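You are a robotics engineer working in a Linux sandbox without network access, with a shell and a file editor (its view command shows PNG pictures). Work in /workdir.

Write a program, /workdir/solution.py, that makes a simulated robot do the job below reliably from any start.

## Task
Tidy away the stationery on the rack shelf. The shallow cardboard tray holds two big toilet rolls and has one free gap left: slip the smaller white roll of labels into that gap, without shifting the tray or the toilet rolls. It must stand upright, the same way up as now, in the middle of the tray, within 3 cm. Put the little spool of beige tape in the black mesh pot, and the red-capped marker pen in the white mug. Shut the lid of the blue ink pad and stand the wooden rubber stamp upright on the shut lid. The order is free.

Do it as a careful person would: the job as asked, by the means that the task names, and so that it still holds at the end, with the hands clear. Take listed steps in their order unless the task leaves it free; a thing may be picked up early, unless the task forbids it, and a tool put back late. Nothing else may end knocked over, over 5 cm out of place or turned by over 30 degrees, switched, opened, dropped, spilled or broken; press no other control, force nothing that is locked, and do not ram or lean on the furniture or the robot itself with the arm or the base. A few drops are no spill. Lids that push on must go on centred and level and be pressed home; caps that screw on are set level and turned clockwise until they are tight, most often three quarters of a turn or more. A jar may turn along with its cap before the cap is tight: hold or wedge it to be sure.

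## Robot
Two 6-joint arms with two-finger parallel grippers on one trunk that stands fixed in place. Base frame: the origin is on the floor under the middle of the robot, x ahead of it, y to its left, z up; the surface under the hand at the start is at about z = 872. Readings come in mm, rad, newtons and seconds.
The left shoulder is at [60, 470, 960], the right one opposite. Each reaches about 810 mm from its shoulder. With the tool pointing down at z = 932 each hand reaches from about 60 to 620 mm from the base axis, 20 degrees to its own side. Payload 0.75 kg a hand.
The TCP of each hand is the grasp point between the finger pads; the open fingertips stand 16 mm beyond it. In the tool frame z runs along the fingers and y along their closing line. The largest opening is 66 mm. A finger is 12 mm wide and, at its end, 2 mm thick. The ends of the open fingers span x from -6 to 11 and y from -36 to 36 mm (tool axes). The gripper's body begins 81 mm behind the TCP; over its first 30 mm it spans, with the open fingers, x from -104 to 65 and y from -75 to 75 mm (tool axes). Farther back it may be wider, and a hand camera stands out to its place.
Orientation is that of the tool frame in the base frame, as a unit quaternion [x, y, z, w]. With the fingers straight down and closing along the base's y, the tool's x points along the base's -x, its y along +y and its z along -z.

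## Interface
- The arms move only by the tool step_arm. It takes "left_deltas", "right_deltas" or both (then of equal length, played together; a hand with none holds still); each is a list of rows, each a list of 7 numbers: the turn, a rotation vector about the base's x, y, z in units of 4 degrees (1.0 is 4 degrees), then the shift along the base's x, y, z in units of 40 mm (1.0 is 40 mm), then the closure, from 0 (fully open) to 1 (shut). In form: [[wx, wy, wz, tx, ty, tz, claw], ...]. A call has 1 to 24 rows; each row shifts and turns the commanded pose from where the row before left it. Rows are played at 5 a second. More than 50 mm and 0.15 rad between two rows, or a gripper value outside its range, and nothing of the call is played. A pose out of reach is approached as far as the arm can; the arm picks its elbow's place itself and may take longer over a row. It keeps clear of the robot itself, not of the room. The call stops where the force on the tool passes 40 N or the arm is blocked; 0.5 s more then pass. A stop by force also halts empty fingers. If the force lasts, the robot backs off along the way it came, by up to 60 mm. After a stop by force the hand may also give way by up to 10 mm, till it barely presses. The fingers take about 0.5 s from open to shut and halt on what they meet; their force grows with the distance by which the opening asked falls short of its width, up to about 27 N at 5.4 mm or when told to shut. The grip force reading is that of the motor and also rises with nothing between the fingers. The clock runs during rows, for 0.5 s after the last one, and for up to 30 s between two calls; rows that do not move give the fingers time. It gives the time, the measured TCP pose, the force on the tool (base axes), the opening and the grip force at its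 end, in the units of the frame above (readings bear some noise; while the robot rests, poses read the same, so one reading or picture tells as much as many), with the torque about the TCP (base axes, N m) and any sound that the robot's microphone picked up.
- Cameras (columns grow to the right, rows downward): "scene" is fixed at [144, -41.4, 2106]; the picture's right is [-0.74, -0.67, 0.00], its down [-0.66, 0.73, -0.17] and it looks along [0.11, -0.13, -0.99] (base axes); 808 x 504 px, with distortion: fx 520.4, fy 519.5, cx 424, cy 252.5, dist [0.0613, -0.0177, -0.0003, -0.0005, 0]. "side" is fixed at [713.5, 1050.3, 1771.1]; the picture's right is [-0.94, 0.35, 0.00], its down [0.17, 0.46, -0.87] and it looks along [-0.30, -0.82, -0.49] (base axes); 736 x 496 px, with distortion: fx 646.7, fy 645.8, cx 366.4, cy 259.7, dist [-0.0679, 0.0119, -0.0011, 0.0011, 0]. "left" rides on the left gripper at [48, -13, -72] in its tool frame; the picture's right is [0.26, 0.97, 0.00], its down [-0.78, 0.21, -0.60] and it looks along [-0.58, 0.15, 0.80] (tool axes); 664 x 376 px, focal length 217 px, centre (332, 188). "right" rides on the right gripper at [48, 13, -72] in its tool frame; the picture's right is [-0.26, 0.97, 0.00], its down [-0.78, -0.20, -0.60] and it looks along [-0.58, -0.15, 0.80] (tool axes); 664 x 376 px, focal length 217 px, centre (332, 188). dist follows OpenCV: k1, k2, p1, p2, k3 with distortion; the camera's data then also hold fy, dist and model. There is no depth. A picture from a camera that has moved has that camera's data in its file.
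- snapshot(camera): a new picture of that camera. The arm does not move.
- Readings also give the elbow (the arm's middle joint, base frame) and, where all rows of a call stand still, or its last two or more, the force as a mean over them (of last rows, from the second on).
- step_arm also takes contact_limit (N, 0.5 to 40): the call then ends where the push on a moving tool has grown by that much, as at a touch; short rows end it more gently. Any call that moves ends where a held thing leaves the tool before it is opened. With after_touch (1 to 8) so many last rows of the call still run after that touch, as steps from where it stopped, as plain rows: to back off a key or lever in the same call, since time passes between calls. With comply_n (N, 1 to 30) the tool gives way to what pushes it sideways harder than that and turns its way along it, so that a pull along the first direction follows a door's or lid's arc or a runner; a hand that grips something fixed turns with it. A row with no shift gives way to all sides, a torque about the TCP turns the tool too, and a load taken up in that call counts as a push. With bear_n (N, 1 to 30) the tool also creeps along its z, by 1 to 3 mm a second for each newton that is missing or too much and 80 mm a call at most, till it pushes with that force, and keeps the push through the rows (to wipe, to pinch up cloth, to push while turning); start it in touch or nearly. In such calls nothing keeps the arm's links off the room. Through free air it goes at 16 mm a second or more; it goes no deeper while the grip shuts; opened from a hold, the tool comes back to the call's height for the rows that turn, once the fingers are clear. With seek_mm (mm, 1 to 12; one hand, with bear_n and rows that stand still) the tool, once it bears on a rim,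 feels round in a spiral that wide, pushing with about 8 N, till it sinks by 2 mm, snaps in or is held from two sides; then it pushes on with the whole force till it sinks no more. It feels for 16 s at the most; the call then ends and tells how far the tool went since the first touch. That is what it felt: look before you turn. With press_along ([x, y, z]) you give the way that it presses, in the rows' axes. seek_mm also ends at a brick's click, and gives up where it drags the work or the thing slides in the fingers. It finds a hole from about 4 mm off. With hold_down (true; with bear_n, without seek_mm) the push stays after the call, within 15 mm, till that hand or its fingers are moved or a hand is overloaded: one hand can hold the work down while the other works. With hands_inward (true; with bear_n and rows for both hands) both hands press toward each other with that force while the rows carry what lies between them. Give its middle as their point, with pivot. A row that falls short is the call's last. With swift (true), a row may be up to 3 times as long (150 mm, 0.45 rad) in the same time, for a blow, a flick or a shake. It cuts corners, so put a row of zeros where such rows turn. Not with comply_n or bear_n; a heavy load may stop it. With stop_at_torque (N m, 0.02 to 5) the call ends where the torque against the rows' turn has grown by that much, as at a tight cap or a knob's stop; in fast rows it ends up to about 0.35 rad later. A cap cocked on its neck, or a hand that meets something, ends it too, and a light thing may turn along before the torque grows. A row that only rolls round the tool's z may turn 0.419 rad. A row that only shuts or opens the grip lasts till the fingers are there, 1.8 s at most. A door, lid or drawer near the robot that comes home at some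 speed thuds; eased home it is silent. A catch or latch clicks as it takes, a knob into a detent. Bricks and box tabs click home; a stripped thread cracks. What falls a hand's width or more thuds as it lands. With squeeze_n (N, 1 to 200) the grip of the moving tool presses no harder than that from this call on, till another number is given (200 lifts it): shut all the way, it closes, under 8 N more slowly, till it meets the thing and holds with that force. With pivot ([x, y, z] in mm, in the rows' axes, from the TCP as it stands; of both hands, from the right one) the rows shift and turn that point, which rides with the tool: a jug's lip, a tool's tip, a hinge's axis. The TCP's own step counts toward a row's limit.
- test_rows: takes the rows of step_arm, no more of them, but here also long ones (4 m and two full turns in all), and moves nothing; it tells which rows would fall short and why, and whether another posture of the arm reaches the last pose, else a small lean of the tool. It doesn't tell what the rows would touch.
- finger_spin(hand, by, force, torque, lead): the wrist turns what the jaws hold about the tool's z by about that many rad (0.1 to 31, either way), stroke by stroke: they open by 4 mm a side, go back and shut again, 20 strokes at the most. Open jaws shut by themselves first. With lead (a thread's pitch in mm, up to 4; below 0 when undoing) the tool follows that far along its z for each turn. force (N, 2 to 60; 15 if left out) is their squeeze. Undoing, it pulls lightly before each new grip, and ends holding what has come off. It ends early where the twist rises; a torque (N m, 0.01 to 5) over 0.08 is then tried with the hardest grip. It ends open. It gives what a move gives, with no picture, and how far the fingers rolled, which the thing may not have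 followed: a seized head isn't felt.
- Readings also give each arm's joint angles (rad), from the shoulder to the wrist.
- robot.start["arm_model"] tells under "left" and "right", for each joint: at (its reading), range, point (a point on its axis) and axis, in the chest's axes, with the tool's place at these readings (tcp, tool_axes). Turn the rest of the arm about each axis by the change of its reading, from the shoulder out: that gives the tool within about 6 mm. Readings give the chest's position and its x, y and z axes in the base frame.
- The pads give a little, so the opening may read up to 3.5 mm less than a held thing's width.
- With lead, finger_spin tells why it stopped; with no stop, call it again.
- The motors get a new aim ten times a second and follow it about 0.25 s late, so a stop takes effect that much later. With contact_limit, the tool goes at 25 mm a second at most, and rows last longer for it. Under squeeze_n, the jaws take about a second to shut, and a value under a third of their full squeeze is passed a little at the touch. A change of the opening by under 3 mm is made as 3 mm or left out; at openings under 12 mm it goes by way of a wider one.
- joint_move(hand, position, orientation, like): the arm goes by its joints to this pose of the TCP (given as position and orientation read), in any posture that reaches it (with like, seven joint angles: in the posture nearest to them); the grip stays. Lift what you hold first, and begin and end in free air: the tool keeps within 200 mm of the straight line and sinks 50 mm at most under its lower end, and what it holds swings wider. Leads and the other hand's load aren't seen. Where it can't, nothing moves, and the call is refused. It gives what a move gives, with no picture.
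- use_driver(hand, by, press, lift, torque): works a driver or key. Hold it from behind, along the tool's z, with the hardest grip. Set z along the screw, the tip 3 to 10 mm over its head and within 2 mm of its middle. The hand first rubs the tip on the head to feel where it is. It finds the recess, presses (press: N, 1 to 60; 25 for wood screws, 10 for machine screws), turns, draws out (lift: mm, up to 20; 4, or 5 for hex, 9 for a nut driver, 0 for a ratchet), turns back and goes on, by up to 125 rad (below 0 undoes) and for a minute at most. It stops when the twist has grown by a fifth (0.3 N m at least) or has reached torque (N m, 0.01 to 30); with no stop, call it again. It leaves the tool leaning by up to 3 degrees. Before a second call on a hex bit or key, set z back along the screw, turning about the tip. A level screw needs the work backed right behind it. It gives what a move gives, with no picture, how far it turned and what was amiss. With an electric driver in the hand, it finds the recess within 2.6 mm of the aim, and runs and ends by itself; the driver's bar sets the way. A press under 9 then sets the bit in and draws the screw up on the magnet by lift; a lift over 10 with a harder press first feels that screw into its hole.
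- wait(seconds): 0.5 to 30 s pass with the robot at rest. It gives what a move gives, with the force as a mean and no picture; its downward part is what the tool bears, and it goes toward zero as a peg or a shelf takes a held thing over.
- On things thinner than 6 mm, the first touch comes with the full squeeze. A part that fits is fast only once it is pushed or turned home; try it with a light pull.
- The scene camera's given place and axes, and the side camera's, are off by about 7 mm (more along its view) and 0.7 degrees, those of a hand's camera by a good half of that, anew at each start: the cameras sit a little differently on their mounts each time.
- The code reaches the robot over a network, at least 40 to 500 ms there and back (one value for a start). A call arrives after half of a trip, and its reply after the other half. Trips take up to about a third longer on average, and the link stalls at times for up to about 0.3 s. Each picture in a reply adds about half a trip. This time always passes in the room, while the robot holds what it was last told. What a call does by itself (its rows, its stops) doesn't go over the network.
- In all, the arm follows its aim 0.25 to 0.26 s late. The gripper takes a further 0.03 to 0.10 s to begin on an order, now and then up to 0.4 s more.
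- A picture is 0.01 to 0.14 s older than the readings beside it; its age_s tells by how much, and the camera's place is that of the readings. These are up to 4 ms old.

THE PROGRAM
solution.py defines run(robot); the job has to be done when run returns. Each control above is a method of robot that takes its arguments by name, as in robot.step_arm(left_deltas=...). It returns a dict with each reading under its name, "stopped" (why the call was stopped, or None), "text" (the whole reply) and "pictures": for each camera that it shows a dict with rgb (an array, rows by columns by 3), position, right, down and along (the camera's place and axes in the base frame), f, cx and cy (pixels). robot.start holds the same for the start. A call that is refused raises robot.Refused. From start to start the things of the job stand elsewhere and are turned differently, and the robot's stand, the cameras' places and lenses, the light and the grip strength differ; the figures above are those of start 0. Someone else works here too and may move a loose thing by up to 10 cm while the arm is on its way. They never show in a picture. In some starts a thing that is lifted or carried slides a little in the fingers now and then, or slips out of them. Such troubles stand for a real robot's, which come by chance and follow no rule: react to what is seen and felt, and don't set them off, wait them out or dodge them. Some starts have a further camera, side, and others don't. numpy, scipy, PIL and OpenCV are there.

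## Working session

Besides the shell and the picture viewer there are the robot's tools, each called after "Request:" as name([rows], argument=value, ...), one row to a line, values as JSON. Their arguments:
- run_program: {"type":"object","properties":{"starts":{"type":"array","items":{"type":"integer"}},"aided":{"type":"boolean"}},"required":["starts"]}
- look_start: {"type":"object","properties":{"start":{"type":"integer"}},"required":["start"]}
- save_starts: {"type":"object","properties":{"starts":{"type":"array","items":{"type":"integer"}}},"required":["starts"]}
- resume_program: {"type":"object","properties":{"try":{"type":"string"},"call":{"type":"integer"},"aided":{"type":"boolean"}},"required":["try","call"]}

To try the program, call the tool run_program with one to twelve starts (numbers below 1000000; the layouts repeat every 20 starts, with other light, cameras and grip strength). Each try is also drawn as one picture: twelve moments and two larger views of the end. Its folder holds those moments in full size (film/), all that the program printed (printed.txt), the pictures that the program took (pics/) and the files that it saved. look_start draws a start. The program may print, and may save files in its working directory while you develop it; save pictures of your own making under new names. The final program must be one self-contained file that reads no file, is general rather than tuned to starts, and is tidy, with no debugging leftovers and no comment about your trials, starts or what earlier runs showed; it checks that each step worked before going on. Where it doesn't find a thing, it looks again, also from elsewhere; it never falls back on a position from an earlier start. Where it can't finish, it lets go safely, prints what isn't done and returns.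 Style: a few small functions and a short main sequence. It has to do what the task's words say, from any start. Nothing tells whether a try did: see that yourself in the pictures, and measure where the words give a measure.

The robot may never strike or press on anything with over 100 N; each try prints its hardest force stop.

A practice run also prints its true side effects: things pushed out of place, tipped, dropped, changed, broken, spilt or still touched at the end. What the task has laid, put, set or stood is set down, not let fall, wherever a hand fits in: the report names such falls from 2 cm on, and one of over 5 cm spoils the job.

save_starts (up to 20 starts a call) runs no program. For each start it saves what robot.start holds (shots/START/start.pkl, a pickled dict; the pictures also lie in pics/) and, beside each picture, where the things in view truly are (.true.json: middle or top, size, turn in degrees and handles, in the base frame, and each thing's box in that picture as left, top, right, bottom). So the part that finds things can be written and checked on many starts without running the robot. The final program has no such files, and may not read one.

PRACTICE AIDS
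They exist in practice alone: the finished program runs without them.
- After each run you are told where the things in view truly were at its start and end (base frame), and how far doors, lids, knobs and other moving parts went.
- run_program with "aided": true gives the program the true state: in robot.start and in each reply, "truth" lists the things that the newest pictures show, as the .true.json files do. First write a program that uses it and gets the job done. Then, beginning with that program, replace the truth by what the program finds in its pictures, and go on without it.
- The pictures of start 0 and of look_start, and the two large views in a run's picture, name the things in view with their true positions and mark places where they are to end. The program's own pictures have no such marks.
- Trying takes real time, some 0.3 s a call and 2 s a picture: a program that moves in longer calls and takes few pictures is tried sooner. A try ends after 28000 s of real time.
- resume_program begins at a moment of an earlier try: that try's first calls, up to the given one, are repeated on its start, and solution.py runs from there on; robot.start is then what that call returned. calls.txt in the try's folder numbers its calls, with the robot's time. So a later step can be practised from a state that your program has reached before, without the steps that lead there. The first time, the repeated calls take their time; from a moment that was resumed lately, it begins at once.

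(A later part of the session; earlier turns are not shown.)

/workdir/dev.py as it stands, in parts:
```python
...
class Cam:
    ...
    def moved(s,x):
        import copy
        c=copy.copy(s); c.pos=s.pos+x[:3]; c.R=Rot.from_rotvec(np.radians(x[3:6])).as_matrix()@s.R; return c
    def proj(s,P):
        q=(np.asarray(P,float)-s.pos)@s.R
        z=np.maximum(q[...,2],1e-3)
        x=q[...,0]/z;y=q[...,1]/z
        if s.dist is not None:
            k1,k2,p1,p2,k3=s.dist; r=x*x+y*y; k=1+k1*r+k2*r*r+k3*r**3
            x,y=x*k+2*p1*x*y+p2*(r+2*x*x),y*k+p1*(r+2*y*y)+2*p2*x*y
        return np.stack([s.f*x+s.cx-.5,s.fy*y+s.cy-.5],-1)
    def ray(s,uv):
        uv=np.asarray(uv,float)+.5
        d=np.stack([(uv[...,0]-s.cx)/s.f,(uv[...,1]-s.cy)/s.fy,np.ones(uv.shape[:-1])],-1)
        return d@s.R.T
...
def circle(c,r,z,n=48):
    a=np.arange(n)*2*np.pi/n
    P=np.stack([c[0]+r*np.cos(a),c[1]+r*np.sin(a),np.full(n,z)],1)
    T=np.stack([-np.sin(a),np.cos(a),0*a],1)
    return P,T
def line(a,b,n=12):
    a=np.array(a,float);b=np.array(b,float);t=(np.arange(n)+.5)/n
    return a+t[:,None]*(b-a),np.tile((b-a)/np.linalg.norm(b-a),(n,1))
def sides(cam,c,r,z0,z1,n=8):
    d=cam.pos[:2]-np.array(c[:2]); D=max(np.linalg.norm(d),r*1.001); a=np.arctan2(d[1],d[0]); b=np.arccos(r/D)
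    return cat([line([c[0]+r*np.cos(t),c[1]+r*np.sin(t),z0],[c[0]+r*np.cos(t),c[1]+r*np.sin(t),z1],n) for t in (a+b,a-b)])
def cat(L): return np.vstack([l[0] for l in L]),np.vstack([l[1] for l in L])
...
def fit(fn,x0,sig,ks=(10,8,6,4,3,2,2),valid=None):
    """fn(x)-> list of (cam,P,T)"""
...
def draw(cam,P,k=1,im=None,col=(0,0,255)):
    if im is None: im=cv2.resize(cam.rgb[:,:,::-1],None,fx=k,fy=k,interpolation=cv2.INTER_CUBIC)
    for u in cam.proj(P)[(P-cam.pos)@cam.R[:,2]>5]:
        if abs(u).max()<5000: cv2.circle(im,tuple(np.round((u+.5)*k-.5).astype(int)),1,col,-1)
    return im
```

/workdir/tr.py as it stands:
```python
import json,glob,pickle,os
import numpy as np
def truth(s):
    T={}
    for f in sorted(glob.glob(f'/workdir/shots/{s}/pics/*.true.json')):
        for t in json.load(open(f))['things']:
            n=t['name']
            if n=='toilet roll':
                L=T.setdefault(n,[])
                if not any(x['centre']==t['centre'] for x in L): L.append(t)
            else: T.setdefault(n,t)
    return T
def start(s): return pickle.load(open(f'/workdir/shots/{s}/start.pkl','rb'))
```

View /workdir/my/a.png

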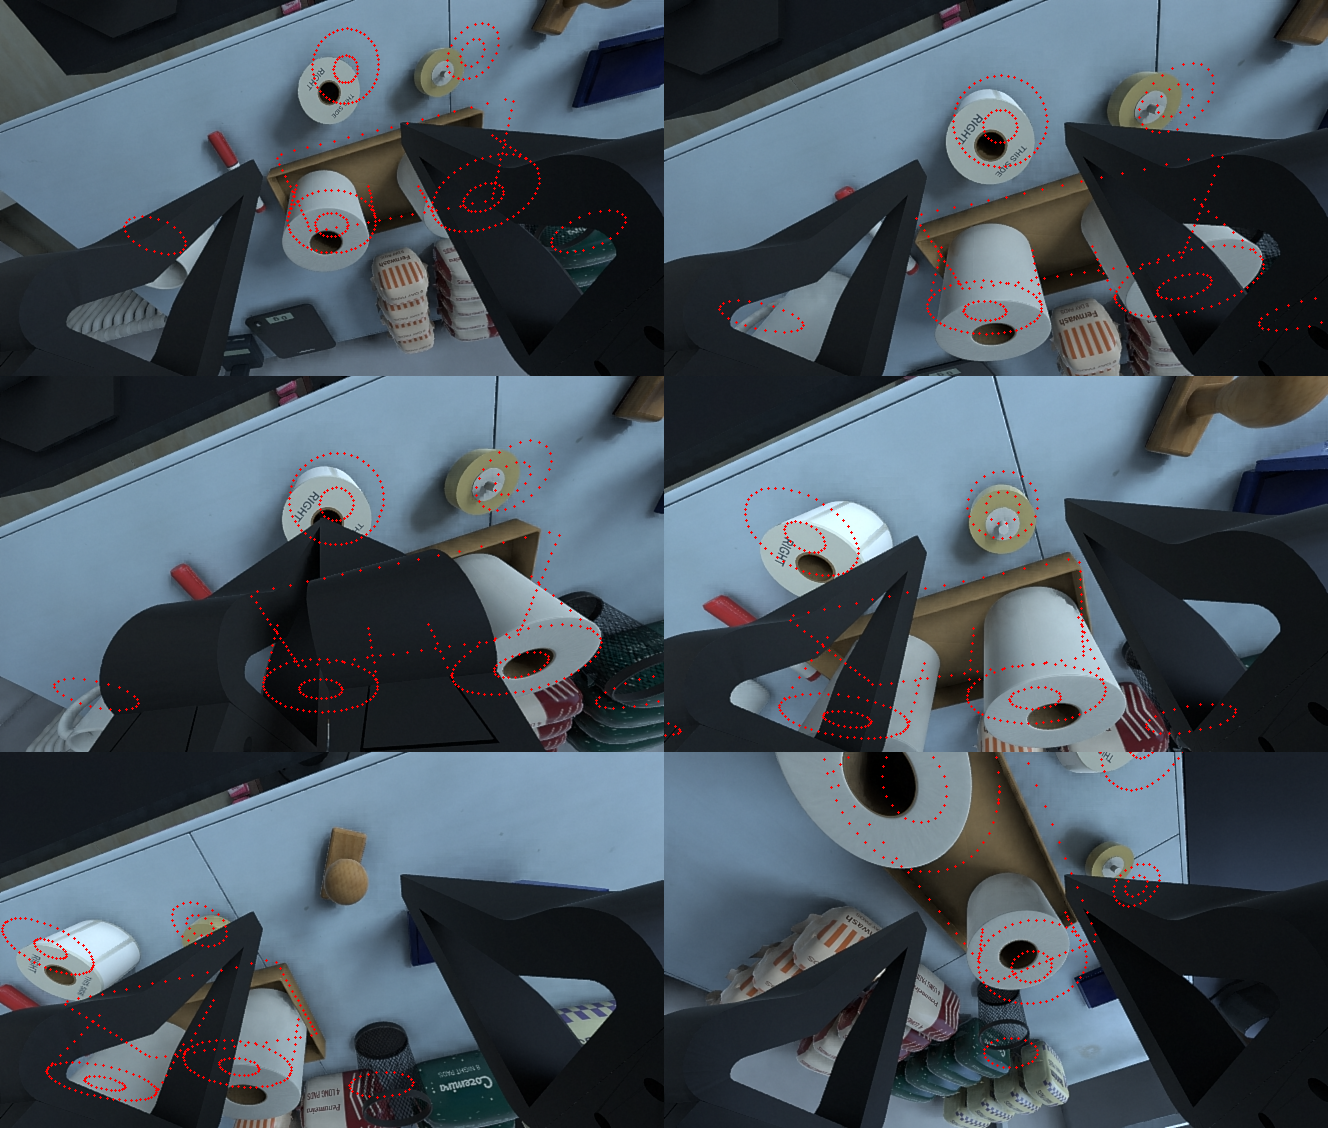

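```bash
cd /workdir; cat >> dev.py <<'E'
def nofinger(c):
    g=cv2.GaussianBlur(c.rgb.astype(np.float32).max(2),(0,0),1)
    m=(g<0.33*np.percentile(g[:150],70)).astype(np.uint8); m[:110]=0
    m=cv2.morphologyEx(m,cv2.MORPH_OPEN,np.ones((3,3)))
    n,lab=cv2.connectedComponents(m)
    keep=np.isin(lab,[l for l in set(lab[-1])|set(lab[:,0])|set(lab[:,-1]) if l])
    return cv2.dilate(keep.astype(np.uint8),np.ones((7,7)))==0
def chamfer_init(c,model,valid,rng=np.random.default_rng(0),x0=np.zeros(6),sp=(8,8,8,3.5,3.5,3)):
    g=cv2.GaussianBlur(np.sqrt(c.rgb.astype(np.float32))*16,(0,0),1).astype(np.uint8)
    e=cv2.Canny(g,20,50)>0; e&=valid
    D=cv2.distanceTransform((~e).astype(np.uint8),cv2.DIST_L2,3)
    P,T=model(c); h,w=D.shape
    def cost(x,cap):
        cc=c.moved(x); u=cc.proj(P); ok=(u[:,0]>0)&(u[:,0]<w-1)&(u[:,1]>0)&(u[:,1]<h-1)
        u=u[ok].astype(int); v=valid[u[:,1],u[:,0]]
        return -np.maximum(cap-D[u[v,1],u[v,0]]-cap*.3,-cap*.3).sum()
    X=x0+rng.normal(size=(4000,6))*sp; s=np.array(sp,float)
    for it,cap in enumerate((8,6,5,4,3,3)):
        C=np.array([cost(x,cap) for x in X]); b=X[np.argsort(C)[:25]]
        s=s*.55; X=np.vstack([b,np.repeat(b,30,0)+rng.normal(size=(750,6))*s])
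    return b[0]
E
cat > t1.py <<'E'
from dev import *
from tr import *
L=pickle.load(open('runs/002_start0/log.pkl','rb'))
T=truth(0)
cams=[Cam(list(l['pictures'].values())[0]) for l in L]
def model(c,d=(12,21,903,12.5,20)):
    l=T['label roll']['centre']; L=[circle(l,33,924),circle(l,d[0],924,24),sides(c,l,33,872,924)]
    for t in T['toilet roll']: L+=[circle(t['centre'],56,974),circle(t['centre'],d[1],974,24),sides(c,t['centre'],56,905,974)]
    t=T['tape roll on its spool']['centre']; L+=[circle(t,25,d[2],24),circle(t,d[3],d[2],12)]
    t=T['pen pot']['centre']; L+=[circle(t,40,970,24)]
    t=T['mug']['centre']; L+=[circle(t,39,967,24)]
    x,y,_=T['cardboard tray']['centre']
    C=[(x-80,y-150,902),(x+80,y-150,902),(x+80,y+150,902),(x-80,y+150,902)]
    L+=[line(C[i],C[i-1],16) for i in range(4)]
    return cat(L)
ims=[];X={}
for i in range(12):
    c=cams[i]; v=nofinger(c)
    x0=chamfer_init(c,model,v)
    x,q,n,sd=fit(lambda x:[(c.moved(x),*model(c))],x0,[20,20,20,10,10,10],ks=(4,3,2,2),valid=[v])
    X[i]=x
    print(i,c.pos,x,round(q,2),n,sd)
    if i in (0,1,4,5,8,9): ims.append(draw(c.moved(x),model(c)[0]))
pickle.dump(X,open('my/X0.pkl','wb'))
cv2.imwrite('my/a.png',np.vstack([np.hstack(ims[i:i+2]) for i in (0,2,4)]))
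E
time python3 t1.py
```

```text
0 [ 252.5 -285.1 1170. ] [-2.72 -1.73  5.01  5.77  3.38 -1.8 ] 0.75 264 [0.96 0.87 0.64 0.17 0.21 0.09]
1 [ 230.6 -271.2 1073.7] [-0.17  0.65  4.59  5.27  3.98 -3.99] 0.73 235 [0.33 0.47 0.44 0.13 0.13 0.08]
2 [ 230.  -271.2 1072. ] [ 0.79 -2.11  4.02  6.02  4.25 -3.66] 0.7 148 [0.4  0.39 0.48 0.09 0.14 0.07]
3 [ 229.8 -271.2 1071.9] [-0.16 -0.49  4.39  5.59  3.96 -3.85] 0.79 183 [0.42 0.61 0.57 0.17 0.17 0.11]
4 [ 248.7 -141.3 1050.6] [ 1.87 -2.9   6.35  4.04  5.11 -4.12] 0.73 223 [0.3  0.37 0.3  0.1  0.09 0.08]
5 [ 229.5    1.1 1078.8] [ 2.79 -7.02  7.65  2.86  6.02 -1.74] 0.79 137 [1.08 0.75 0.92 0.15 0.17 0.18]
6 [ 267.9    9.5 1094.5] [ 0.21 -7.54 20.76  5.81  3.36  0.45] 0.8 69 [1.83 1.89 1.   0.38 0.29 0.37]
7 [ 408.3 -110.4 1083.9] [-10.71  -5.2   -1.07   1.66   1.6    4.72] 0.5 64 [0.95 0.65 0.78 0.27 0.43 0.2 ]
8 [ 402.9 -306.6 1149.2] [-3.53 -4.82 -1.16  6.17  2.91 -1.8 ] 0.69 220 [0.55 0.44 0.39 0.12 0.14 0.08]
9 [ 383.4 -244.6 1155.1] [ 0.9  -4.01  6.31  5.59  2.7  -1.43] 0.78 171 [0.75 0.63 0.26 0.13 0.19 0.07]
10 [ 453.2 -228.9 1147. ] [  0.98 -10.43   5.33   6.32   3.18  -1.41] 0.75 220 [0.62 0.48 0.38 0.11 0.15 0.08]
11 [ 317.1 -495.5 1137.4] [-9.71  7.38 12.17  4.81 -2.03 -5.79] 0.48 86 [1.11 1.38 0.82 0.24 0.31 0.17]
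real	0m23.355s
user	0m14.018s
sys	0m0.400s
```

View /workdir/my/a.png

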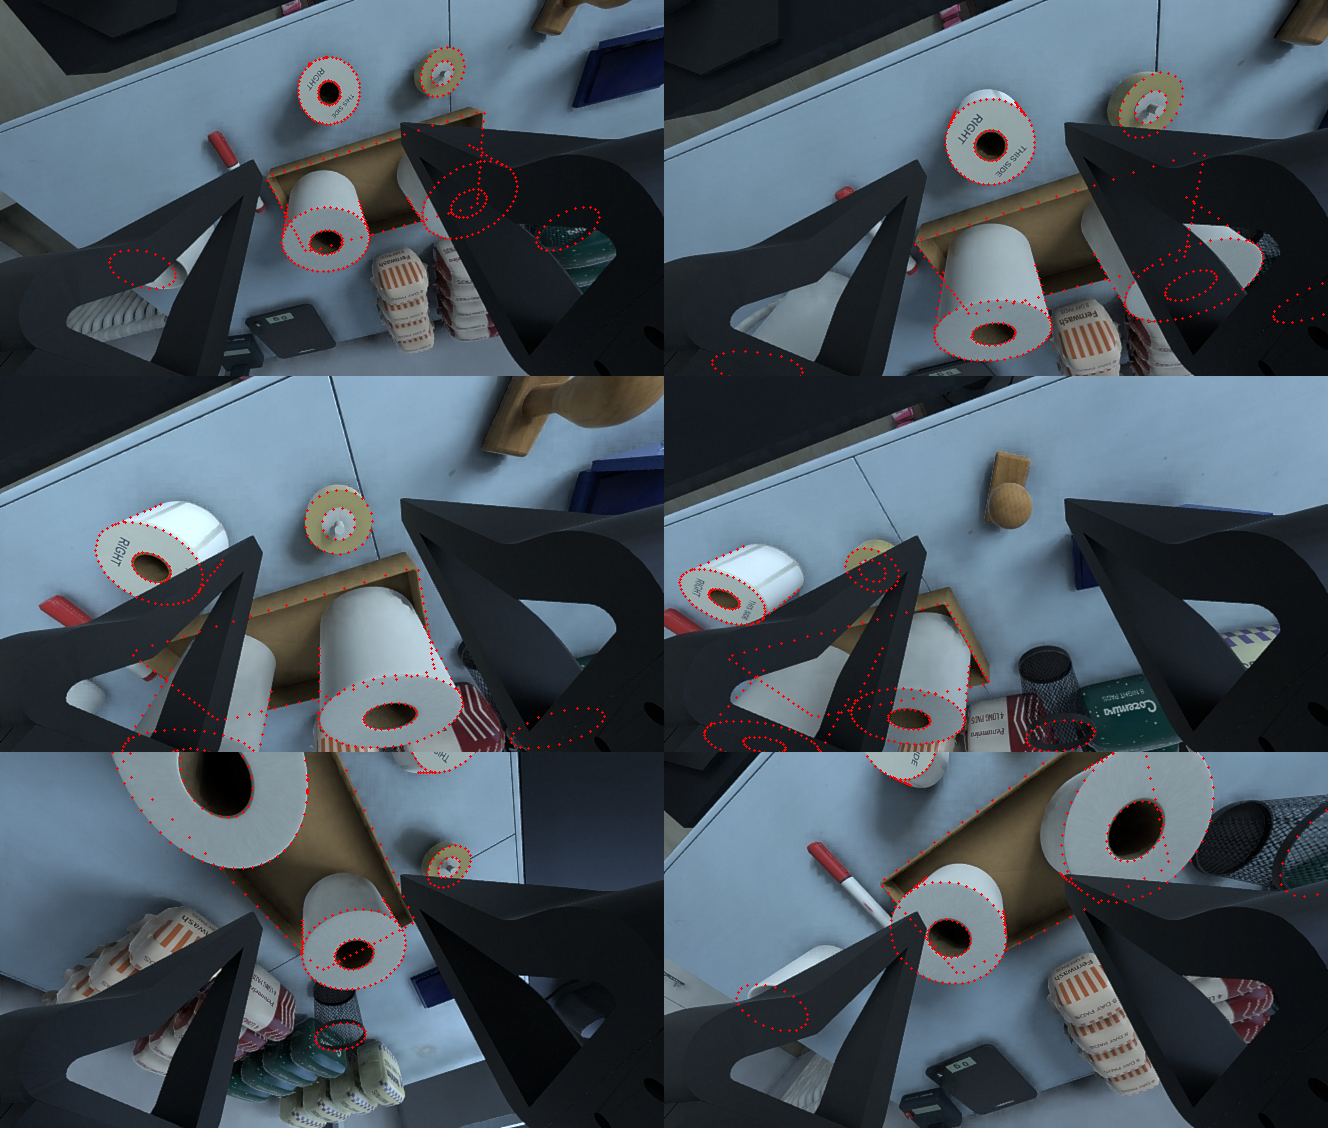

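```bash
cd /workdir; python3 -c "
import pickle,cv2,numpy as np
L=pickle.load(open('runs/002_start0/log.pkl','rb'))
ims=[list(l['pictures'].values())[0]['rgb'][:,:,::-1] for l in L]
def z(i):
    a=(np.clip(ims[i][100:]/110.,0,1)**.8*255).astype(np.uint8)
    a=cv2.resize(a,None,fx=2,fy=2,interpolation=cv2.INTER_CUBIC)
    return a
cv2.imwrite('my/a.png',np.vstack([z(5),z(3)]))
"
```

```text
(no output)
```

View /workdir/my/a.png

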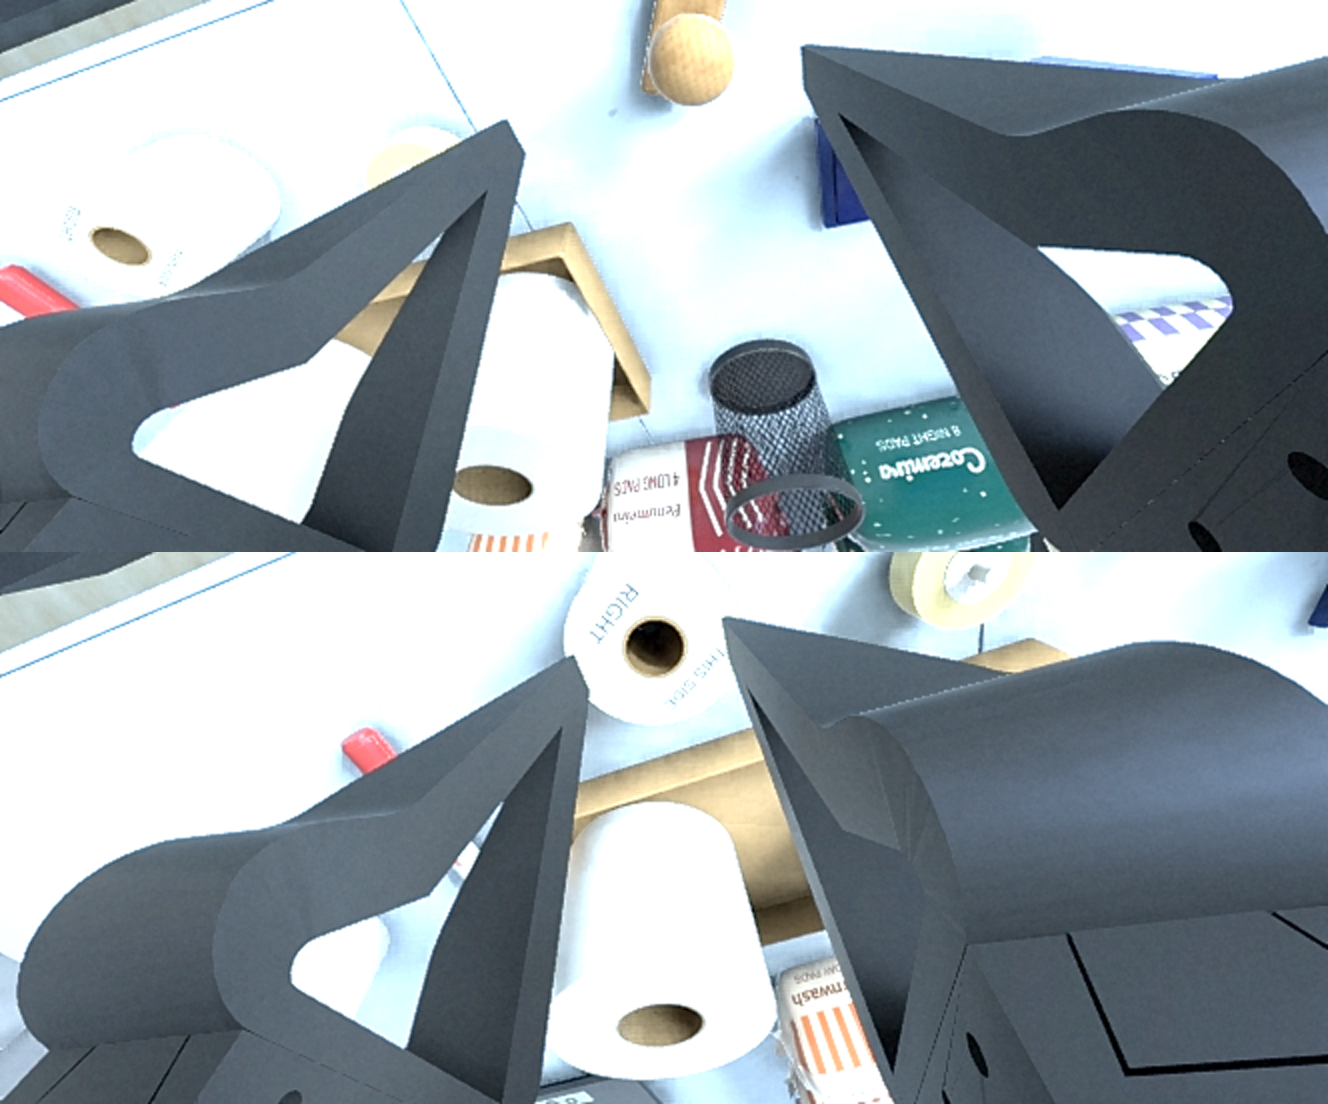

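```bash
cd /workdir; cat > t2.py <<'E'
from dev import *
from tr import *
d=start(0); p=d['pictures']['right']; c=Cam(p)
Rt=Rot.from_quat(d['right_orientation']).as_matrix()
Rc=Rt.T@c.R; pc=Rt.T@(c.pos-d['right_position']); print(Rc,pc)
for h in ('right','left'):
  A=[];B=[]
  for s in range(20):
    d=start(s); c2=Cam(d['pictures'][h]); Rt=Rot.from_quat(d[h+'_orientation']).as_matrix()
    A.append((Rt.T@c2.R).ravel());B.append(Rt.T@(c2.pos-d[h+'_position']))
  np.set_printoptions(precision=4); print(np.mean(A,0),np.std(A,0).max(),np.mean(B,0),np.std(B,0))
np.set_printoptions(precision=1)
c.R=Rc;c.pos=pc
def on(u,y):
    r=c.ray(np.array(u)); return c.pos+r*(y-c.pos[1])/r[1]
for n,u in dict(tipA=(252.5,160),tipB=(262,176.5),apex=(243.5,196),elb=(150,239.5),elbin=(153,281),bulge=(20,320),bulge2=(45,262),low=(220.5,375),base=(40,349)).items(): print('L',n,on(u,-33))
for n,u in dict(tipA=(402.5,122.5),tipB=(402.5,144),apex=(420,157),elb=(502,167),b=(570,155),b2=(650,215),wb=(531,355),low=(520,375)).items(): print('R',n,on(u,33))
for n,u in dict(tipA=(286,152),tipB=(294,170),elb=(206,227),bulge=(107,305),base=(122,339),low=(271,375)).items(): print('Lh',n,on(u,-16.5))
def tri(u,v,dy):
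    r1=c.ray(np.array(u));r2=c.ray(np.array(v)); p2=c.pos-[0,dy,0]
    t=np.linalg.lstsq(np.c_[r1,-r2],p2-c.pos,rcond=None)[0]; return c.pos+r1*t[0],p2+r2*t[1]
print(tri((252.5,160),(286,152),16.5),tri((402.5,122.5),(362,133),-16.5),tri((252.5,160),(320,144),33))
# half vs shut: outer corners
print('outer left finger base corner',tri((30,348),(110,338),16.5))
print('right base inner',tri((483,296),(320,320),-16.5))
E
python3 t2.py; python3 -c "
import pickle,cv2,numpy as np
L=pickle.load(open('runs/002_start0/log.pkl','rb'))
ims=[list(l['pictures'].values())[0]['rgb'][:,:,::-1] for l in L]
a=(np.clip(ims[2][100:]/110.,0,1)**.8*255).astype(np.uint8)
cv2.imwrite('my/a.png',cv2.resize(a,None,fx=2,fy=2,interpolation=cv2.INTER_CUBIC))
"
```

```text
[[-0.26 -0.78 -0.58]
 [ 0.97 -0.2  -0.15]
 [ 0.   -0.6   0.8 ]] [ 48.04  13.06 -72.59]
[-0.2558 -0.7754 -0.5773  0.9667 -0.2051 -0.1528  0.0001 -0.5972  0.8021] 0.001115202646055946 [ 48.3572  12.689  -72.5821] [0.2368 0.1916 0.1794]
[ 0.2562 -0.7757 -0.5768  0.9666  0.2056  0.1528  0.     -0.5967  0.8025] 0.0012815636921714418 [ 48.161  -12.6569 -73.11  ] [0.6037 0.5749 0.1892]
L tipA [ 11.  -33.   11.8]
L tipB [  1.7 -33.   12.2]
L apex [  6.1 -33.   -7.7]
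L elb [ 23.  -33.  -42.6]
L elbin [ 16.9 -33.  -48.4]
L bulge [ 29.1 -33.  -60.5]
L bulge2 [ 32.5 -33.  -54.3]
L low [-14.4 -33.  -56.6]
L base [ 24.7 -33.  -62.3]
R tipA [10.1 33.  14.5]
R tipB [-1.1 33.  17.4]
R apex [ 5.9 33.  -7.2]
R elb [ 25.6  33.  -45.2]
R b [ 32.3  33.  -53.7]
R b2 [ 31.2  33.  -60.9]
R wb [ -0.6  33.  -60.8]
R low [ -9.3  33.  -61.4]
Lh tipA [ 11.7 -16.5   9.9]
Lh tipB [  2.3 -16.5  10.2]
Lh elb [ 25.5 -16.5 -45.2]
Lh bulge [ 30.9 -16.5 -61.4]
Lh base [ 27.1 -16.5 -63.3]
Lh low [-10.  -16.5 -58.4]
(array([  9.5, -34.9,  15.2]), array([  9.4, -34.9,  15.2])) (array([10.8, 32.6, 12.9]), array([10.6, 32.6, 12.8])) (array([  8.8, -35.8,  16.8]), array([  8.6, -35.8,  16.7]))
outer left finger base corner (array([ 19.1, -46.8, -59.5]), array([ 19.1, -46.8, -59.5]))
right base inner (array([ 24. ,  21.9, -62. ]), array([ 23.9,  21.9, -62.4]))
```

View /workdir/my/a.png

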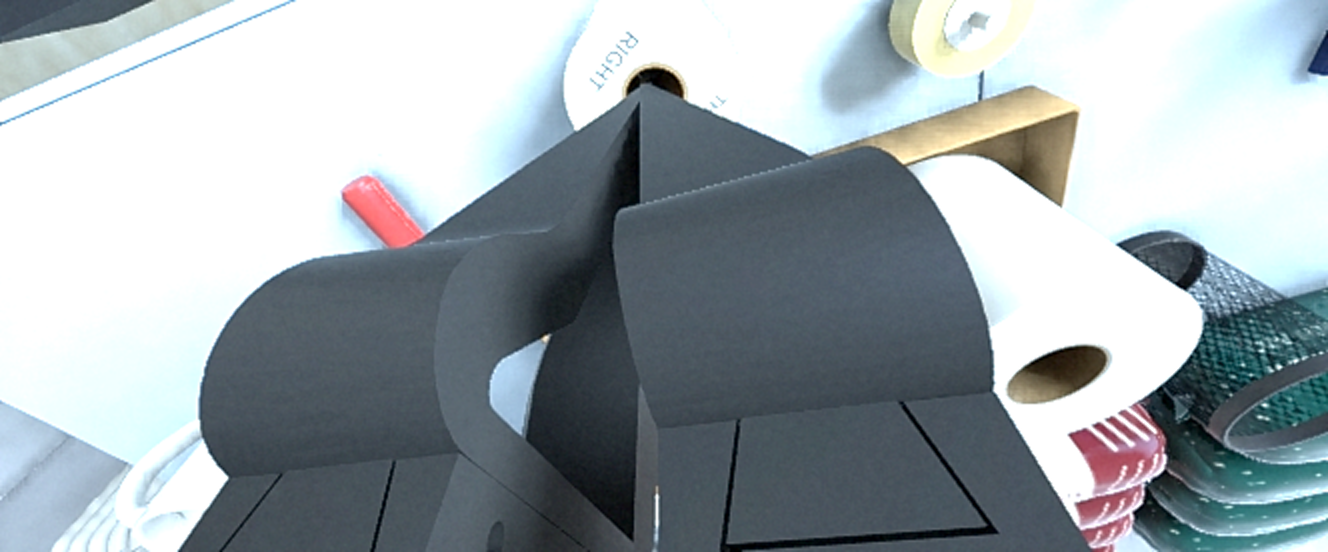

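```bash
cd /workdir; cat > probe_head.py <<'E'
import numpy as np, pickle, time
from scipy.spatial.transform import Rotation as Rot
DOWN=np.diag([-1.,1,-1])
def ori(yaw=0,pitch=0,roll=0):
    return Rot.from_euler('z',yaw,degrees=True).as_matrix()@Rot.from_euler('y',-pitch,degrees=True).as_matrix()@DOWN@Rot.from_euler('z',roll,degrees=True).as_matrix()
LOG=[]
class P:
    def __init__(s,robot,h='right'):
        s.robot=robot; st=robot.start; s.h=h
        s.p=np.array(st[h+'_position']); s.R=Rot.from_quat(st[h+'_orientation']).as_matrix(); s.c=0
    def move(s,p,R=None,c=None,still=0,step=30,**kw):
        p=np.array(p,float); R=s.R if R is None else R; c=s.c if c is None else c
        W=p-200*R[:,2]-[60,-470 if s.h=='right' else 470,960]
        if np.linalg.norm(W)>598: print('far',p,np.linalg.norm(W)); return
        d=p-s.p; w=Rot.from_matrix(R@s.R.T).as_rotvec()
        n=int(max(1,np.ceil(np.linalg.norm(d)/step),np.ceil(np.linalg.norm(w)/0.12)))
        rows=[[*(np.degrees(w)/4/n),*(d/40/n),c]]*n+[[0,0,0,0,0,0,c]]*still
        for i in range(0,len(rows),24):
            r=s.robot.step_arm(**{s.h+'_deltas':rows[i:i+24]},**kw)
        s.p=p;s.R=R;s.c=c
        if r['stopped']: print(r['stopped'])
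        LOG.append(dict(kind='move',p=p,R=R,c=c,r=r,h=s.h)); s.r=r
        return r
    def snap(s,c=None):
        r=s.robot.snapshot(camera=c or s.h); LOG.append(dict(kind='snap',r=s.r,h=s.h,pic=r['pictures'][c or s.h],truth=r.get('truth'))); return r
def save(robot): pickle.dump((robot.start,LOG),open('log.pkl','wb'))
E
cat probe_head.py > solution.py; cat >> solution.py <<'E'
def run(robot):
    a=P(robot)
    p0=np.array([400,-260,1050.])
    a.move(p0,ori()); a.snap()
    for ax in range(3):
        e=np.eye(3)[ax]
        for k,t in enumerate([15,12,9,6,3,0,-3,-15,-12,-9,-6,-3,0]):
            a.move(p0+e*t)
            if t in (15,0,-15): a.snap()
    for ax in range(3):
        for t in (8,6,4,2,0,-8,-6,-4,-2,0):
            a.move(p0,Rot.from_rotvec(np.radians(t)*np.eye(3)[ax]).as_matrix()@ori())
            if t==0: a.snap()
    for p,R in [([400,-260,1100],ori(45)),([420,-260,1080],ori(-45)),([448,-250,1060],ori(90)),([448,-250,1060],ori(-90)),([330,-420,1060],ori(40,20)),([380,-120,1060],ori(-20,15)),([330,-250,1000],ori(0,0)),([300,-250,1150],ori(0,0))]:
        a.move(p,R); a.snap()
    save(robot)
E
```

```text
(no output)
```

Request:
run_program(starts=[0,3,9], aided=true)

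```text
start 0: the program ran to its end; ended at 90 s after 106 calls; force stops 0; side effects: none; picture: runs/003_start0/film.png
truly, at the start (base frame, mm): label roll middle [287.0, -283.0, 898.0], turned -60.0 degrees; delivery tray top [448.0, -250.0, 876.0], turned -90.0 degrees; tape roll on its spool middle [309.0, -152.0, 893.0], turned 136.0 degrees; pen pot middle [549.0, -18.0, 921.0], turned -17.0 degrees; marker pen middle [361.0, -442.0, 881.0], turned -179.0 degrees; mug middle [416.0, -587.0, 919.0], turned -111.0 degrees; ink pad lid middle [334.0, 104.0, 916.0], turned to 100.2 degrees (shut 0.0, open 180.0); rubber stamp middle [279.0, -6.0, 911.0], turned 152.0 degrees; ink pad middle [383.0, 101.0, 879.0], turned 87.0 degrees; toilet roll middle [448.0, -340.0, 925.0], turned -90.0 degrees; toilet roll middle [448.0, -160.0, 925.0], turned -90.0 degrees; cardboard tray middle [448.0, -250.0, 887.0], turned -90.0 degrees; family pad pack middle [597.0, 285.0, 924.0], turned -93.0 degrees; day pad pack middle [638.0, -250.0, 914.0], turned -87.0 degrees
truly, at the end (base frame, mm): label roll middle [287.0, -283.0, 898.0], turned -60.0 degrees; delivery tray top [448.0, -250.0, 876.0], turned -90.0 degrees; tape roll on its spool middle [309.0, -152.0, 893.0], turned 136.0 degrees; pen pot middle [549.0, -18.0, 921.0], turned -17.0 degrees; marker pen middle [361.0, -442.0, 881.0], turned -179.0 degrees; mug middle [416.0, -587.0, 919.0], turned -111.0 degrees; ink pad lid middle [334.0, 104.0, 916.0], turned to 100.2 degrees (shut 0.0, open 180.0); rubber stamp middle [279.0, -6.0, 911.0], turned 152.0 degrees; ink pad middle [383.0, 101.0, 879.0], turned 87.0 degrees; toilet roll middle [448.0, -340.0, 925.0], turned -90.0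 degrees; toilet roll middle [448.0, -160.0, 925.0], turned -90.0 degrees; cardboard tray middle [448.0, -250.0, 887.0], turned -90.0 degrees; day pad pack middle [638.0, -250.0, 914.0], turned -87.0 degrees; family pad pack middle [597.0, 285.0, 924.0], turned -93.0 degrees; long pad pack middle [637.0, -106.0, 913.0], turned -92.0 degrees
truly, parts that move: ink pad lid turns from 0 (shut) to 180 (open) degrees: 100.2 at the start, 100.2 to 100.2 on the way, 100.2 at the end

start 3: the program ran to its end; ended at 95 s after 106 calls; force stops 0; side effects: none; picture: runs/003_start3/film.png
truly, at the start (base frame, mm): label roll middle [284.0, -342.0, 898.0], turned 8.0 degrees; delivery tray top [470.0, -306.0, 876.0], turned -90.0 degrees; tape roll on its spool middle [270.0, -183.0, 893.0], turned -169.0 degrees; pen pot middle [546.0, -46.0, 921.0], turned 151.0 degrees; marker pen middle [293.0, -632.0, 881.0], turned 53.0 degrees; mug middle [556.0, -637.0, 919.0], turned -67.0 degrees; ink pad lid middle [423.0, 112.0, 916.0], turned to 100.2 degrees (shut 0.0, open 180.0); rubber stamp middle [271.0, -89.0, 911.0], turned -6.0 degrees; ink pad middle [376.0, 124.0, 879.0], turned -105.0 degrees; toilet roll middle [470.0, -396.0, 925.0], turned -90.0 degrees; toilet roll middle [470.0, -216.0, 925.0], turned -90.0 degrees; cardboard tray middle [470.0, -306.0, 887.0], turned -90.0 degrees; day pad pack middle [660.0, -307.0, 914.0], turned -87.0 degrees
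truly, at the end (base frame, mm): label roll middle [284.0, -342.0, 898.0], turned 8.0 degrees; delivery tray top [470.0, -306.0, 876.0], turned -90.0 degrees; tape roll on its spool middle [270.0, -183.0, 893.0], turned -169.0 degrees; pen pot middle [546.0, -46.0, 921.0], turned 151.0 degrees; marker pen middle [293.0, -632.0, 881.0], turned 53.0 degrees; mug middle [556.0, -637.0, 919.0], turned -67.0 degrees; ink pad lid middle [423.0, 112.0, 916.0], turned to 100.2 degrees (shut 0.0, open 180.0); rubber stamp middle [271.0, -89.0, 911.0], turned -6.0 degrees; ink pad middle [376.0, 124.0, 879.0], turned -105.0 degrees; toilet roll middle [470.0, -216.0, 925.0], turned -90.0 degrees; toilet roll middle [470.0, -396.0, 925.0], turned -90.0 degrees; cardboard tray middle [470.0, -306.0, 887.0], turned -90.0 degrees; day pad pack middle [660.0, -307.0, 914.0], turned -87.0 degrees; long pad pack middle [659.0, -163.0, 913.0], turned -92.0 degrees
truly, parts that move: ink pad lid turns from 0 (shut) to 180 (open) degrees: 100.2 at the start, 100.2 to 100.2 on the way, 100.2 at the end

start 9: the program ran to its end; ended at 126 s after 106 calls; force stops 0; side effects: none; picture: runs/003_start9/film.png
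truly, at the start (base frame, mm): label roll middle [351.0, -288.0, 898.0], turned 152.0 degrees; delivery tray top [488.0, -250.0, 876.0], turned -90.0 degrees; tape roll on its spool middle [292.0, -182.0, 893.0], turned -174.0 degrees; pen pot middle [536.0, -17.0, 921.0], turned -125.0 degrees; marker pen middle [312.0, -447.0, 881.0], turned -171.0 degrees; mug middle [476.0, -497.0, 919.0], turned 29.0 degrees; ink pad lid middle [379.0, -1.0, 916.0], turned to 100.2 degrees (shut 0.0, open 180.0); rubber stamp middle [244.0, 1.0, 911.0], turned -93.0 degrees; ink pad middle [355.0, 42.0, 879.0], turned -151.0 degrees; toilet roll middle [488.0, -160.0, 925.0], turned -90.0 degrees; toilet roll middle [488.0, -340.0, 925.0], turned -90.0 degrees; cardboard tray middle [488.0, -250.0, 887.0], turned -90.0 degrees; family pad pack middle [637.0, 285.0, 924.0], turned -93.0 degrees
truly, at the end (base frame, mm): label roll middle [351.0, -288.0, 898.0], turned 152.0 degrees; delivery tray top [488.0, -250.0, 876.0], turned -90.0 degrees; tape roll on its spool middle [292.0, -182.0, 893.0], turned -174.0 degrees; pen pot middle [536.0, -17.0, 921.0], turned -125.0 degrees; marker pen middle [312.0, -447.0, 881.0], turned -171.0 degrees; mug middle [476.0, -497.0, 919.0], turned 29.0 degrees; ink pad lid middle [379.0, -1.0, 916.0], turned to 100.2 degrees (shut 0.0, open 180.0); rubber stamp middle [244.0, 1.0, 911.0], turned -93.0 degrees; ink pad middle [355.0, 42.0, 879.0], turned -151.0 degrees; toilet roll middle [488.0, -340.0, 925.0], turned -90.0 degrees; toilet roll middle [488.0, -160.0, 925.0], turned -90.0 degrees; cardboard tray middle [488.0, -250.0, 887.0], turned -90.0 degrees; day pad pack middle [678.0, -250.0, 914.0], turned -87.0 degrees;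 family pad pack middle [637.0, 285.0, 924.0], turned -93.0 degrees
truly, parts that move: ink pad lid turns from 0 (shut) to 180 (open) degrees: 100.2 at the start, 100.2 to 100.2 on the way, 100.2 at the end
```

```bash
cd /workdir; cat >> dev.py <<'E'
def fk(m,q):
    R=np.eye(3);t=np.zeros(3);ax=[];pt=[]
    for j in (0,1,3,4,5,6):
        a=np.array(m['axis'][j]);p=np.array(m['point'][j]);a=a/np.linalg.norm(a)
        ax.append(R@a);pt.append(R@p+t)
        Rj=Rot.from_rotvec(a*(q[len(ax)-1]-m['at'][j])).as_matrix()
        t=t+R@(p-Rj@p);R=R@Rj
    p=R@m['tcp']+t; Rt=R@Rot.from_matrix(np.array(m['tool_axes']).T).as_matrix()
    ax=np.array(ax);J=np.vstack([np.cross(ax,p-np.array(pt)).T,ax.T])
    return p+[0,0,960],Rt,J
def ik(m,p,R,q):
    q=np.array(q,float)
    for i in range(10):
        a,B,J=fk(m,q); q+=np.linalg.solve(J,np.r_[p-a,Rot.from_matrix(R@B.T).as_rotvec()])
    return q
def Q(r,h='right'): return np.delete(r[h+'_joint angles'],2)
E
cat > t3.py <<'E'
from dev import *
import sys
for s in (0,9):
    st,L=pickle.load(open(f'runs/003_start{s}/log.pkl','rb'))
    m=st['arm_model']['right']; print('start',s)
    for i,l in enumerate([l for l in L if l['kind']=='move']):
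        r=l['r']; q=Q(r); qc=ik(m,l['p'],l['R'],q); 
        qr=ik(m,np.array(r['right_position']),Rot.from_quat(r['right_orientation']).as_matrix(),q)
        if s==0 and (i<40 or i>69) or (s==9 and (i in (1,6,8,13,14,19,21,26,27,32,34,39) or i>69)): print(i,l['p'],np.array(r['right_position'])-l['p'],'e(deg)',np.degrees(qc-q),'F',r['right_wrist_force'])
E
python3 t3.py
```

```text
start 0
0 [ 400. -260. 1050.] [-6.5 -2.4 -1.3] e(deg) [-0.35  0.98 -1.4   0.2  -0.02 -0.39] F [-13.2, -6.5, -5.3]
1 [ 415. -260. 1050.] [-4.8 -1.9 -1.7] e(deg) [-0.24  0.98 -1.68  0.2   0.66 -0.28] F [-13.7, -7.1, -7.5]
2 [ 412. -260. 1050.] [-1.3 -1.8 -1.7] e(deg) [-0.02  0.34 -0.9   0.2   0.35 -0.07] F [-7.4, -4.3, -3.9]
3 [ 409. -260. 1050.] [ 1.  -0.7 -1.9] e(deg) [ 0.02 -0.18 -0.2   0.2   0.16  0.09] F [6.7, 3.5, 4.1]
4 [ 406. -260. 1050.] [ 1.5 -1.3 -5.7] e(deg) [ 0.12 -0.69 -0.19  0.2   0.1   0.2 ] F [10.9, 6.5, 6.3]
5 [ 403. -260. 1050.] [ 1.1 -1.1 -9.9] e(deg) [ 0.17 -1.09 -0.47  0.2   0.03  0.13] F [15.8, 7.7, 6.3]
6 [ 400. -260. 1050.] [  1.6  -0.8 -10.4] e(deg) [ 0.05 -1.19 -0.43  0.2   0.15  0.13] F [15.3, 8.5, 5.9]
7 [ 397. -260. 1050.] [ 1.9 -0.3 -9.3] e(deg) [ 0.11 -1.3  -0.16  0.2  -0.02  0.07] F [15.9, 8.7, 5.8]
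8 [ 385. -260. 1050.] [ 2.2 -0.5 -8.7] e(deg) [ 0.13 -1.17 -0.08  0.2   0.    0.2 ] F [15.7, 8.1, 5.2]
9 [ 388. -260. 1050.] [-1.4 -0.6 -9.2] e(deg) [-0.11 -0.67 -0.89  0.2   0.21 -0.04] F [-2.3, -1.9, -5.8]
10 [ 391. -260. 1050.] [-2.8 -0.6 -7.1] e(deg) [-0.34 -0.12 -1.25  0.2   0.36 -0.27] F [-7.4, -3.4, -6.3]
11 [ 394. -260. 1050.] [-3.4 -0.6 -3.9] e(deg) [-0.35  0.38 -1.27  0.2   0.51 -0.28] F [-11.9, -6.5, -6.7]
12 [ 397. -260. 1050.] [-3.3 -0.3 -1.9] e(deg) [-0.29  0.59 -1.13  0.2   0.61 -0.33] F [-12.8, -8.3, -8.2]
13 [ 400. -260. 1050.] [-4.  -0.9 -1.4] e(deg) [-0.35  0.81 -1.34  0.2   0.55 -0.39] F [-13.0, -6.4, -7.5]
14 [ 400. -245. 1050.] [-2.  -3.5 -0.3] e(deg) [ 0.19  0.7  -0.99  0.2   0.31  0.14] F [-12.3, -8.6, -8.1]
15 [ 400. -248. 1050.] [-1.9  0.   0. ] e(deg) [-0.28  0.26 -0.43  0.2   0.07 -0.21] F [-5.4, -3.2, -2.5]
16 [ 400. -251. 1050.] [-1.8  1.1 -1.9] e(deg) [-0.41 -0.07 -0.27  0.2  -0.04 -0.45] F [7.1, 5.2, 6.5]
17 [ 400. -254. 1050.] [-1.4  1.7 -3.4] e(deg) [-0.37 -0.39 -0.18  0.2  -0.04 -0.41] F [8.5, 6.4, 6.9]
18 [ 400. -257. 1050.] [-0.5  2.2 -4.8] e(deg) [-0.44 -0.71 -0.04  0.2  -0.03 -0.37] F [9.7, 6.9, 7.6]
19 [ 400. -260. 1050.] [ 0.1  2.3 -6.3] e(deg) [-0.35 -0.91 -0.02  0.2  -0.02 -0.39] F [11.2, 8.0, 6.0]
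20 [ 400. -263. 1050.] [ 1.3  1.6 -8.3] e(deg) [-0.2  -1.22 -0.01  0.2  -0.07 -0.36] F [12.9, 8.8, 6.3]
21 [ 400. -275. 1050.] [ 0.2  1.7 -9.9] e(deg) [-0.38 -1.22 -0.32  0.2   0.18 -0.42] F [14.0, 8.8, 5.9]
22 [ 400. -272. 1050.] [  0.1  -1.6 -10. ] e(deg) [ 0.12 -0.81 -0.82  0.2   0.27  0.07] F [2.0, 0.8, -3.0]
23 [ 400. -269. 1050.] [-0.9 -1.7 -9.4] e(deg) [ 0.09 -0.51 -1.1   0.2   0.37  0.05] F [-3.8, -2.5, -7.9]
24 [ 400. -266. 1050.] [-1.  -2.  -6.9] e(deg) [ 0.06 -0.21 -0.98  0.2   0.35  0.08] F [-6.6, -4.9, -8.7]
25 [ 400. -263. 1050.] [-1.6 -2.8 -6.3] e(deg) [ 0.09 -0.02 -1.22  0.2   0.45  0.16] F [-6.0, -4.6, -7.5]
26 [ 400. -260. 1050.] [-1.8 -2.1 -2.6] e(deg) [-0.    0.3  -0.94  0.2   0.26  0.01] F [-10.4, -7.4, -7.8]
27 [ 400. -260. 1065.] [-2.1 -2.1 -2.9] e(deg) [-0.    0.38 -1.11  0.2   0.35 -0.04] F [-10.0, -6.4, -8.7]
28 [ 400. -260. 1062.] [-1.7 -1.8  0.6] e(deg) [-0.    0.35 -0.38  0.2  -0.12 -0.04] F [-1.1, -0.7, 2.4]
29 [ 400. -260. 1059.] [-1.1 -1.1  0.6] e(deg) [-0.    0.33 -0.29  0.2   0.1  -0.04] F [4.1, 2.4, 7.6]
30 [ 400. -260. 1056.] [-1.  -1.   1.4] e(deg) [-0.    0.31 -0.16  0.2  -0.07 -0.04] F [4.7, 3.1, 6.9]
31 [ 400. -260. 1053.] [-1.1 -1.2  1.2] e(deg) [-0.    0.3  -0.2   0.2  -0.08 -0.04] F [4.9, 3.5, 6.7]
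32 [ 400. -260. 1050.] [-0.9 -1.   1.2] e(deg) [-0.    0.3  -0.2   0.2  -0.02 -0.05] F [4.4, 3.1, 7.0]
33 [ 400. -260. 1047.] [-0.5 -0.9  1.1] e(deg) [-0.    0.3  -0.14  0.2  -0.02 -0.05] F [4.6, 2.0, 7.4]
34 [ 400. -260. 1035.] [-0.3 -0.9  2.5] e(deg) [-0.    0.36 -0.05  0.2  -0.06 -0.05] F [2.8, 1.7, 6.6]
35 [ 400. -260. 1038.] [-0.8 -1.4 -1.7] e(deg) [-0.    0.34 -0.77  0.2   0.51 -0.05] F [-9.7, -5.4, -4.6]
36 [ 400. -260. 1041.] [-1.6 -1.7 -3.3] e(deg) [-0.    0.32 -1.03  0.2   0.56 -0.05] F [-11.1, -7.7, -7.8]
37 [ 400. -260. 1044.] [-1.8 -1.9 -4.2] e(deg) [-0.    0.3  -1.18  0.2   0.61 -0.05] F [-10.3, -6.6, -7.6]
38 [ 400. -260. 1047.] [-1.4 -1.8 -3.7] e(deg) [-0.    0.3  -1.06  0.2   0.61 -0.05] F [-11.1, -6.2, -8.4]
39 [ 400. -260. 1050.] [-1.2 -1.6 -2.9] e(deg) [-0.    0.18 -0.94  0.2   0.44 -0.05] F [-11.9, -7.7, -7.9]
70 [ 400. -260. 1100.] [-1.5 -0.4 -3.6] e(deg) [ 0.19  0.3  -1.18 -0.41  0.67 -0.05] F [-14.0, -8.4, -11.0]
71 [ 420. -260. 1080.] [-3.  -0.5 -0.6] e(deg) [-0.48  0.53 -0.79  0.62  0.13 -0.09] F [-2.9, -1.8, 0.4]
72 [ 448. -250. 1060.] [-2.2 -1.5 -2.3] e(deg) [ 0.29  0.2  -0.72 -0.55 -0.16 -0.09] F [-15.3, -8.0, -10.8]
73 [ 448. -250. 1060.] [-2.1 -0.2 -2.5] e(deg) [-0.49 -0.26 -0.01  0.84 -0.64 -0.02] F [-16.0, -8.4, -10.3]
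74 [ 330. -420. 1060.] [ 1.3  0.3 -0.9] e(deg) [ 0.42 -0.66  0.3  -0.62 -0.42  0.34] F [12.0, 1.2, 3.3]
75 [ 380. -120. 1060.] [-3.1 -3.6 -2.9] e(deg) [-0.26  0.82 -1.82  0.56  0.55 -0.29] F [-10.2, -15.6, -8.6]
76 [ 330. -250. 1000.] [ 0.   1.9 -4.7] e(deg) [-0.44 -0.93  0.2   0.2  -0.05 -0.49] F [10.1, 9.6, 3.8]
77 [ 300. -250. 1150.] [ 2.1 -0.9 -3.7] e(deg) [ 0.26 -0.3  -0.39  0.21  0.25  0.05] F [-4.3, -4.2, -9.4]
start 9
1 [ 415. -260. 1050.] [-4.8 -0.9  0.4] e(deg) [-0.11  1.08 -1.36 -0.26  0.53 -0.33] F [-14.2, -6.9, -7.2]
6 [ 400. -260. 1050.] [ 1.9 -0.4 -9.8] e(deg) [ 0.41 -1.33 -0.17 -0.26  0.02  0.14] F [16.6, 8.9, 5.8]
8 [ 385. -260. 1050.] [ 2.3 -1.1 -9.2] e(deg) [ 0.49 -1.3  -0.11 -0.26  0.04  0.33] F [14.8, 8.3, 5.1]
13 [ 400. -260. 1050.] [-3.9 -0.9 -0.2] e(deg) [ 0.01  0.91 -1.08 -0.26  0.42 -0.27] F [-13.1, -7.1, -7.8]
14 [ 400. -245. 1050.] [-2.2 -4.3 -0.1] e(deg) [ 0.49  0.92 -1.25 -0.26  0.52  0.27] F [-13.2, -9.0, -8.6]
19 [ 400. -260. 1050.] [-0.2  1.4 -5.8] e(deg) [ 0.01 -0.7  -0.11 -0.26 -0.04 -0.27] F [11.7, 8.4, 6.6]
21 [ 400. -275. 1050.] [ 0.8  2.3 -9.8] e(deg) [-0.08 -1.35 -0.12 -0.27  0.05 -0.24] F [15.1, 9.9, 5.9]
26 [ 400. -260. 1050.] [-1.3 -2.8 -2.9] e(deg) [ 0.41  0.39 -1.08 -0.26  0.42  0.25] F [-10.7, -6.8, -7.6]
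27 [ 400. -260. 1065.] [-1.9 -2.9 -4.2] e(deg) [ 0.41  0.47 -1.48 -0.26  0.73  0.25] F [-9.6, -6.7, -8.4]
32 [ 400. -260. 1050.] [-0.4 -1.6  0.8] e(deg) [ 0.3   0.28 -0.28 -0.26  0.02  0.14] F [6.2, 3.9, 7.0]
34 [ 400. -260. 1035.] [-0.5 -1.4  1.9] e(deg) [ 0.3   0.35 -0.14 -0.26 -0.08  0.13] F [5.3, 2.6, 6.0]
39 [ 400. -260. 1050.] [-2.  -2.  -4.1] e(deg) [ 0.3   0.28 -1.2  -0.26  0.42  0.14] F [-9.3, -6.8, -8.5]
70 [ 400. -260. 1100.] [-3.1 -1.1 -1. ] e(deg) [ 0.3   0.4  -0.8  -0.81  0.08 -0.17] F [-14.2, -8.0, -10.2]
71 [ 420. -260. 1080.] [-3.3 -1.3  1.3] e(deg) [-0.34  0.81 -0.89  0.56  0.18  0.21] F [-8.9, -5.7, -2.2]
72 [ 448. -250. 1060.] [-3.9 -0.7 -0.7] e(deg) [ 0.28  0.09 -0.2  -0.95 -0.86  0.01] F [-17.4, -9.0, -9.1]
73 [ 448. -250. 1060.] [-0.9 -1.8 -6.5] e(deg) [-0.24 -0.24 -0.83  0.95  0.06  0.11] F [-9.0, -5.2, -7.9]
74 [ 330. -420. 1060.] [ 1.  -0.8 -0.7] e(deg) [ 0.91 -1.01  0.72 -1.01 -1.12  0.71] F [12.7, 1.3, 4.4]
75 [ 380. -120. 1060.] [-3.4 -2.8 -1.5] e(deg) [-0.24  0.99 -1.8   0.16  0.82  0.07] F [-9.5, -14.9, -8.2]
76 [ 330. -250. 1000.] [-1.4  1.  -5.5] e(deg) [-0.25 -0.66 -0.3   0.03  0.17 -0.36] F [11.4, 11.0, 2.9]
77 [ 300. -250. 1150.] [ 1.3  0.3 -5.6] e(deg) [ 0.22 -0.26 -0.88 -0.14  0.63 -0.05] F [-1.4, -4.1, -8.0]
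```

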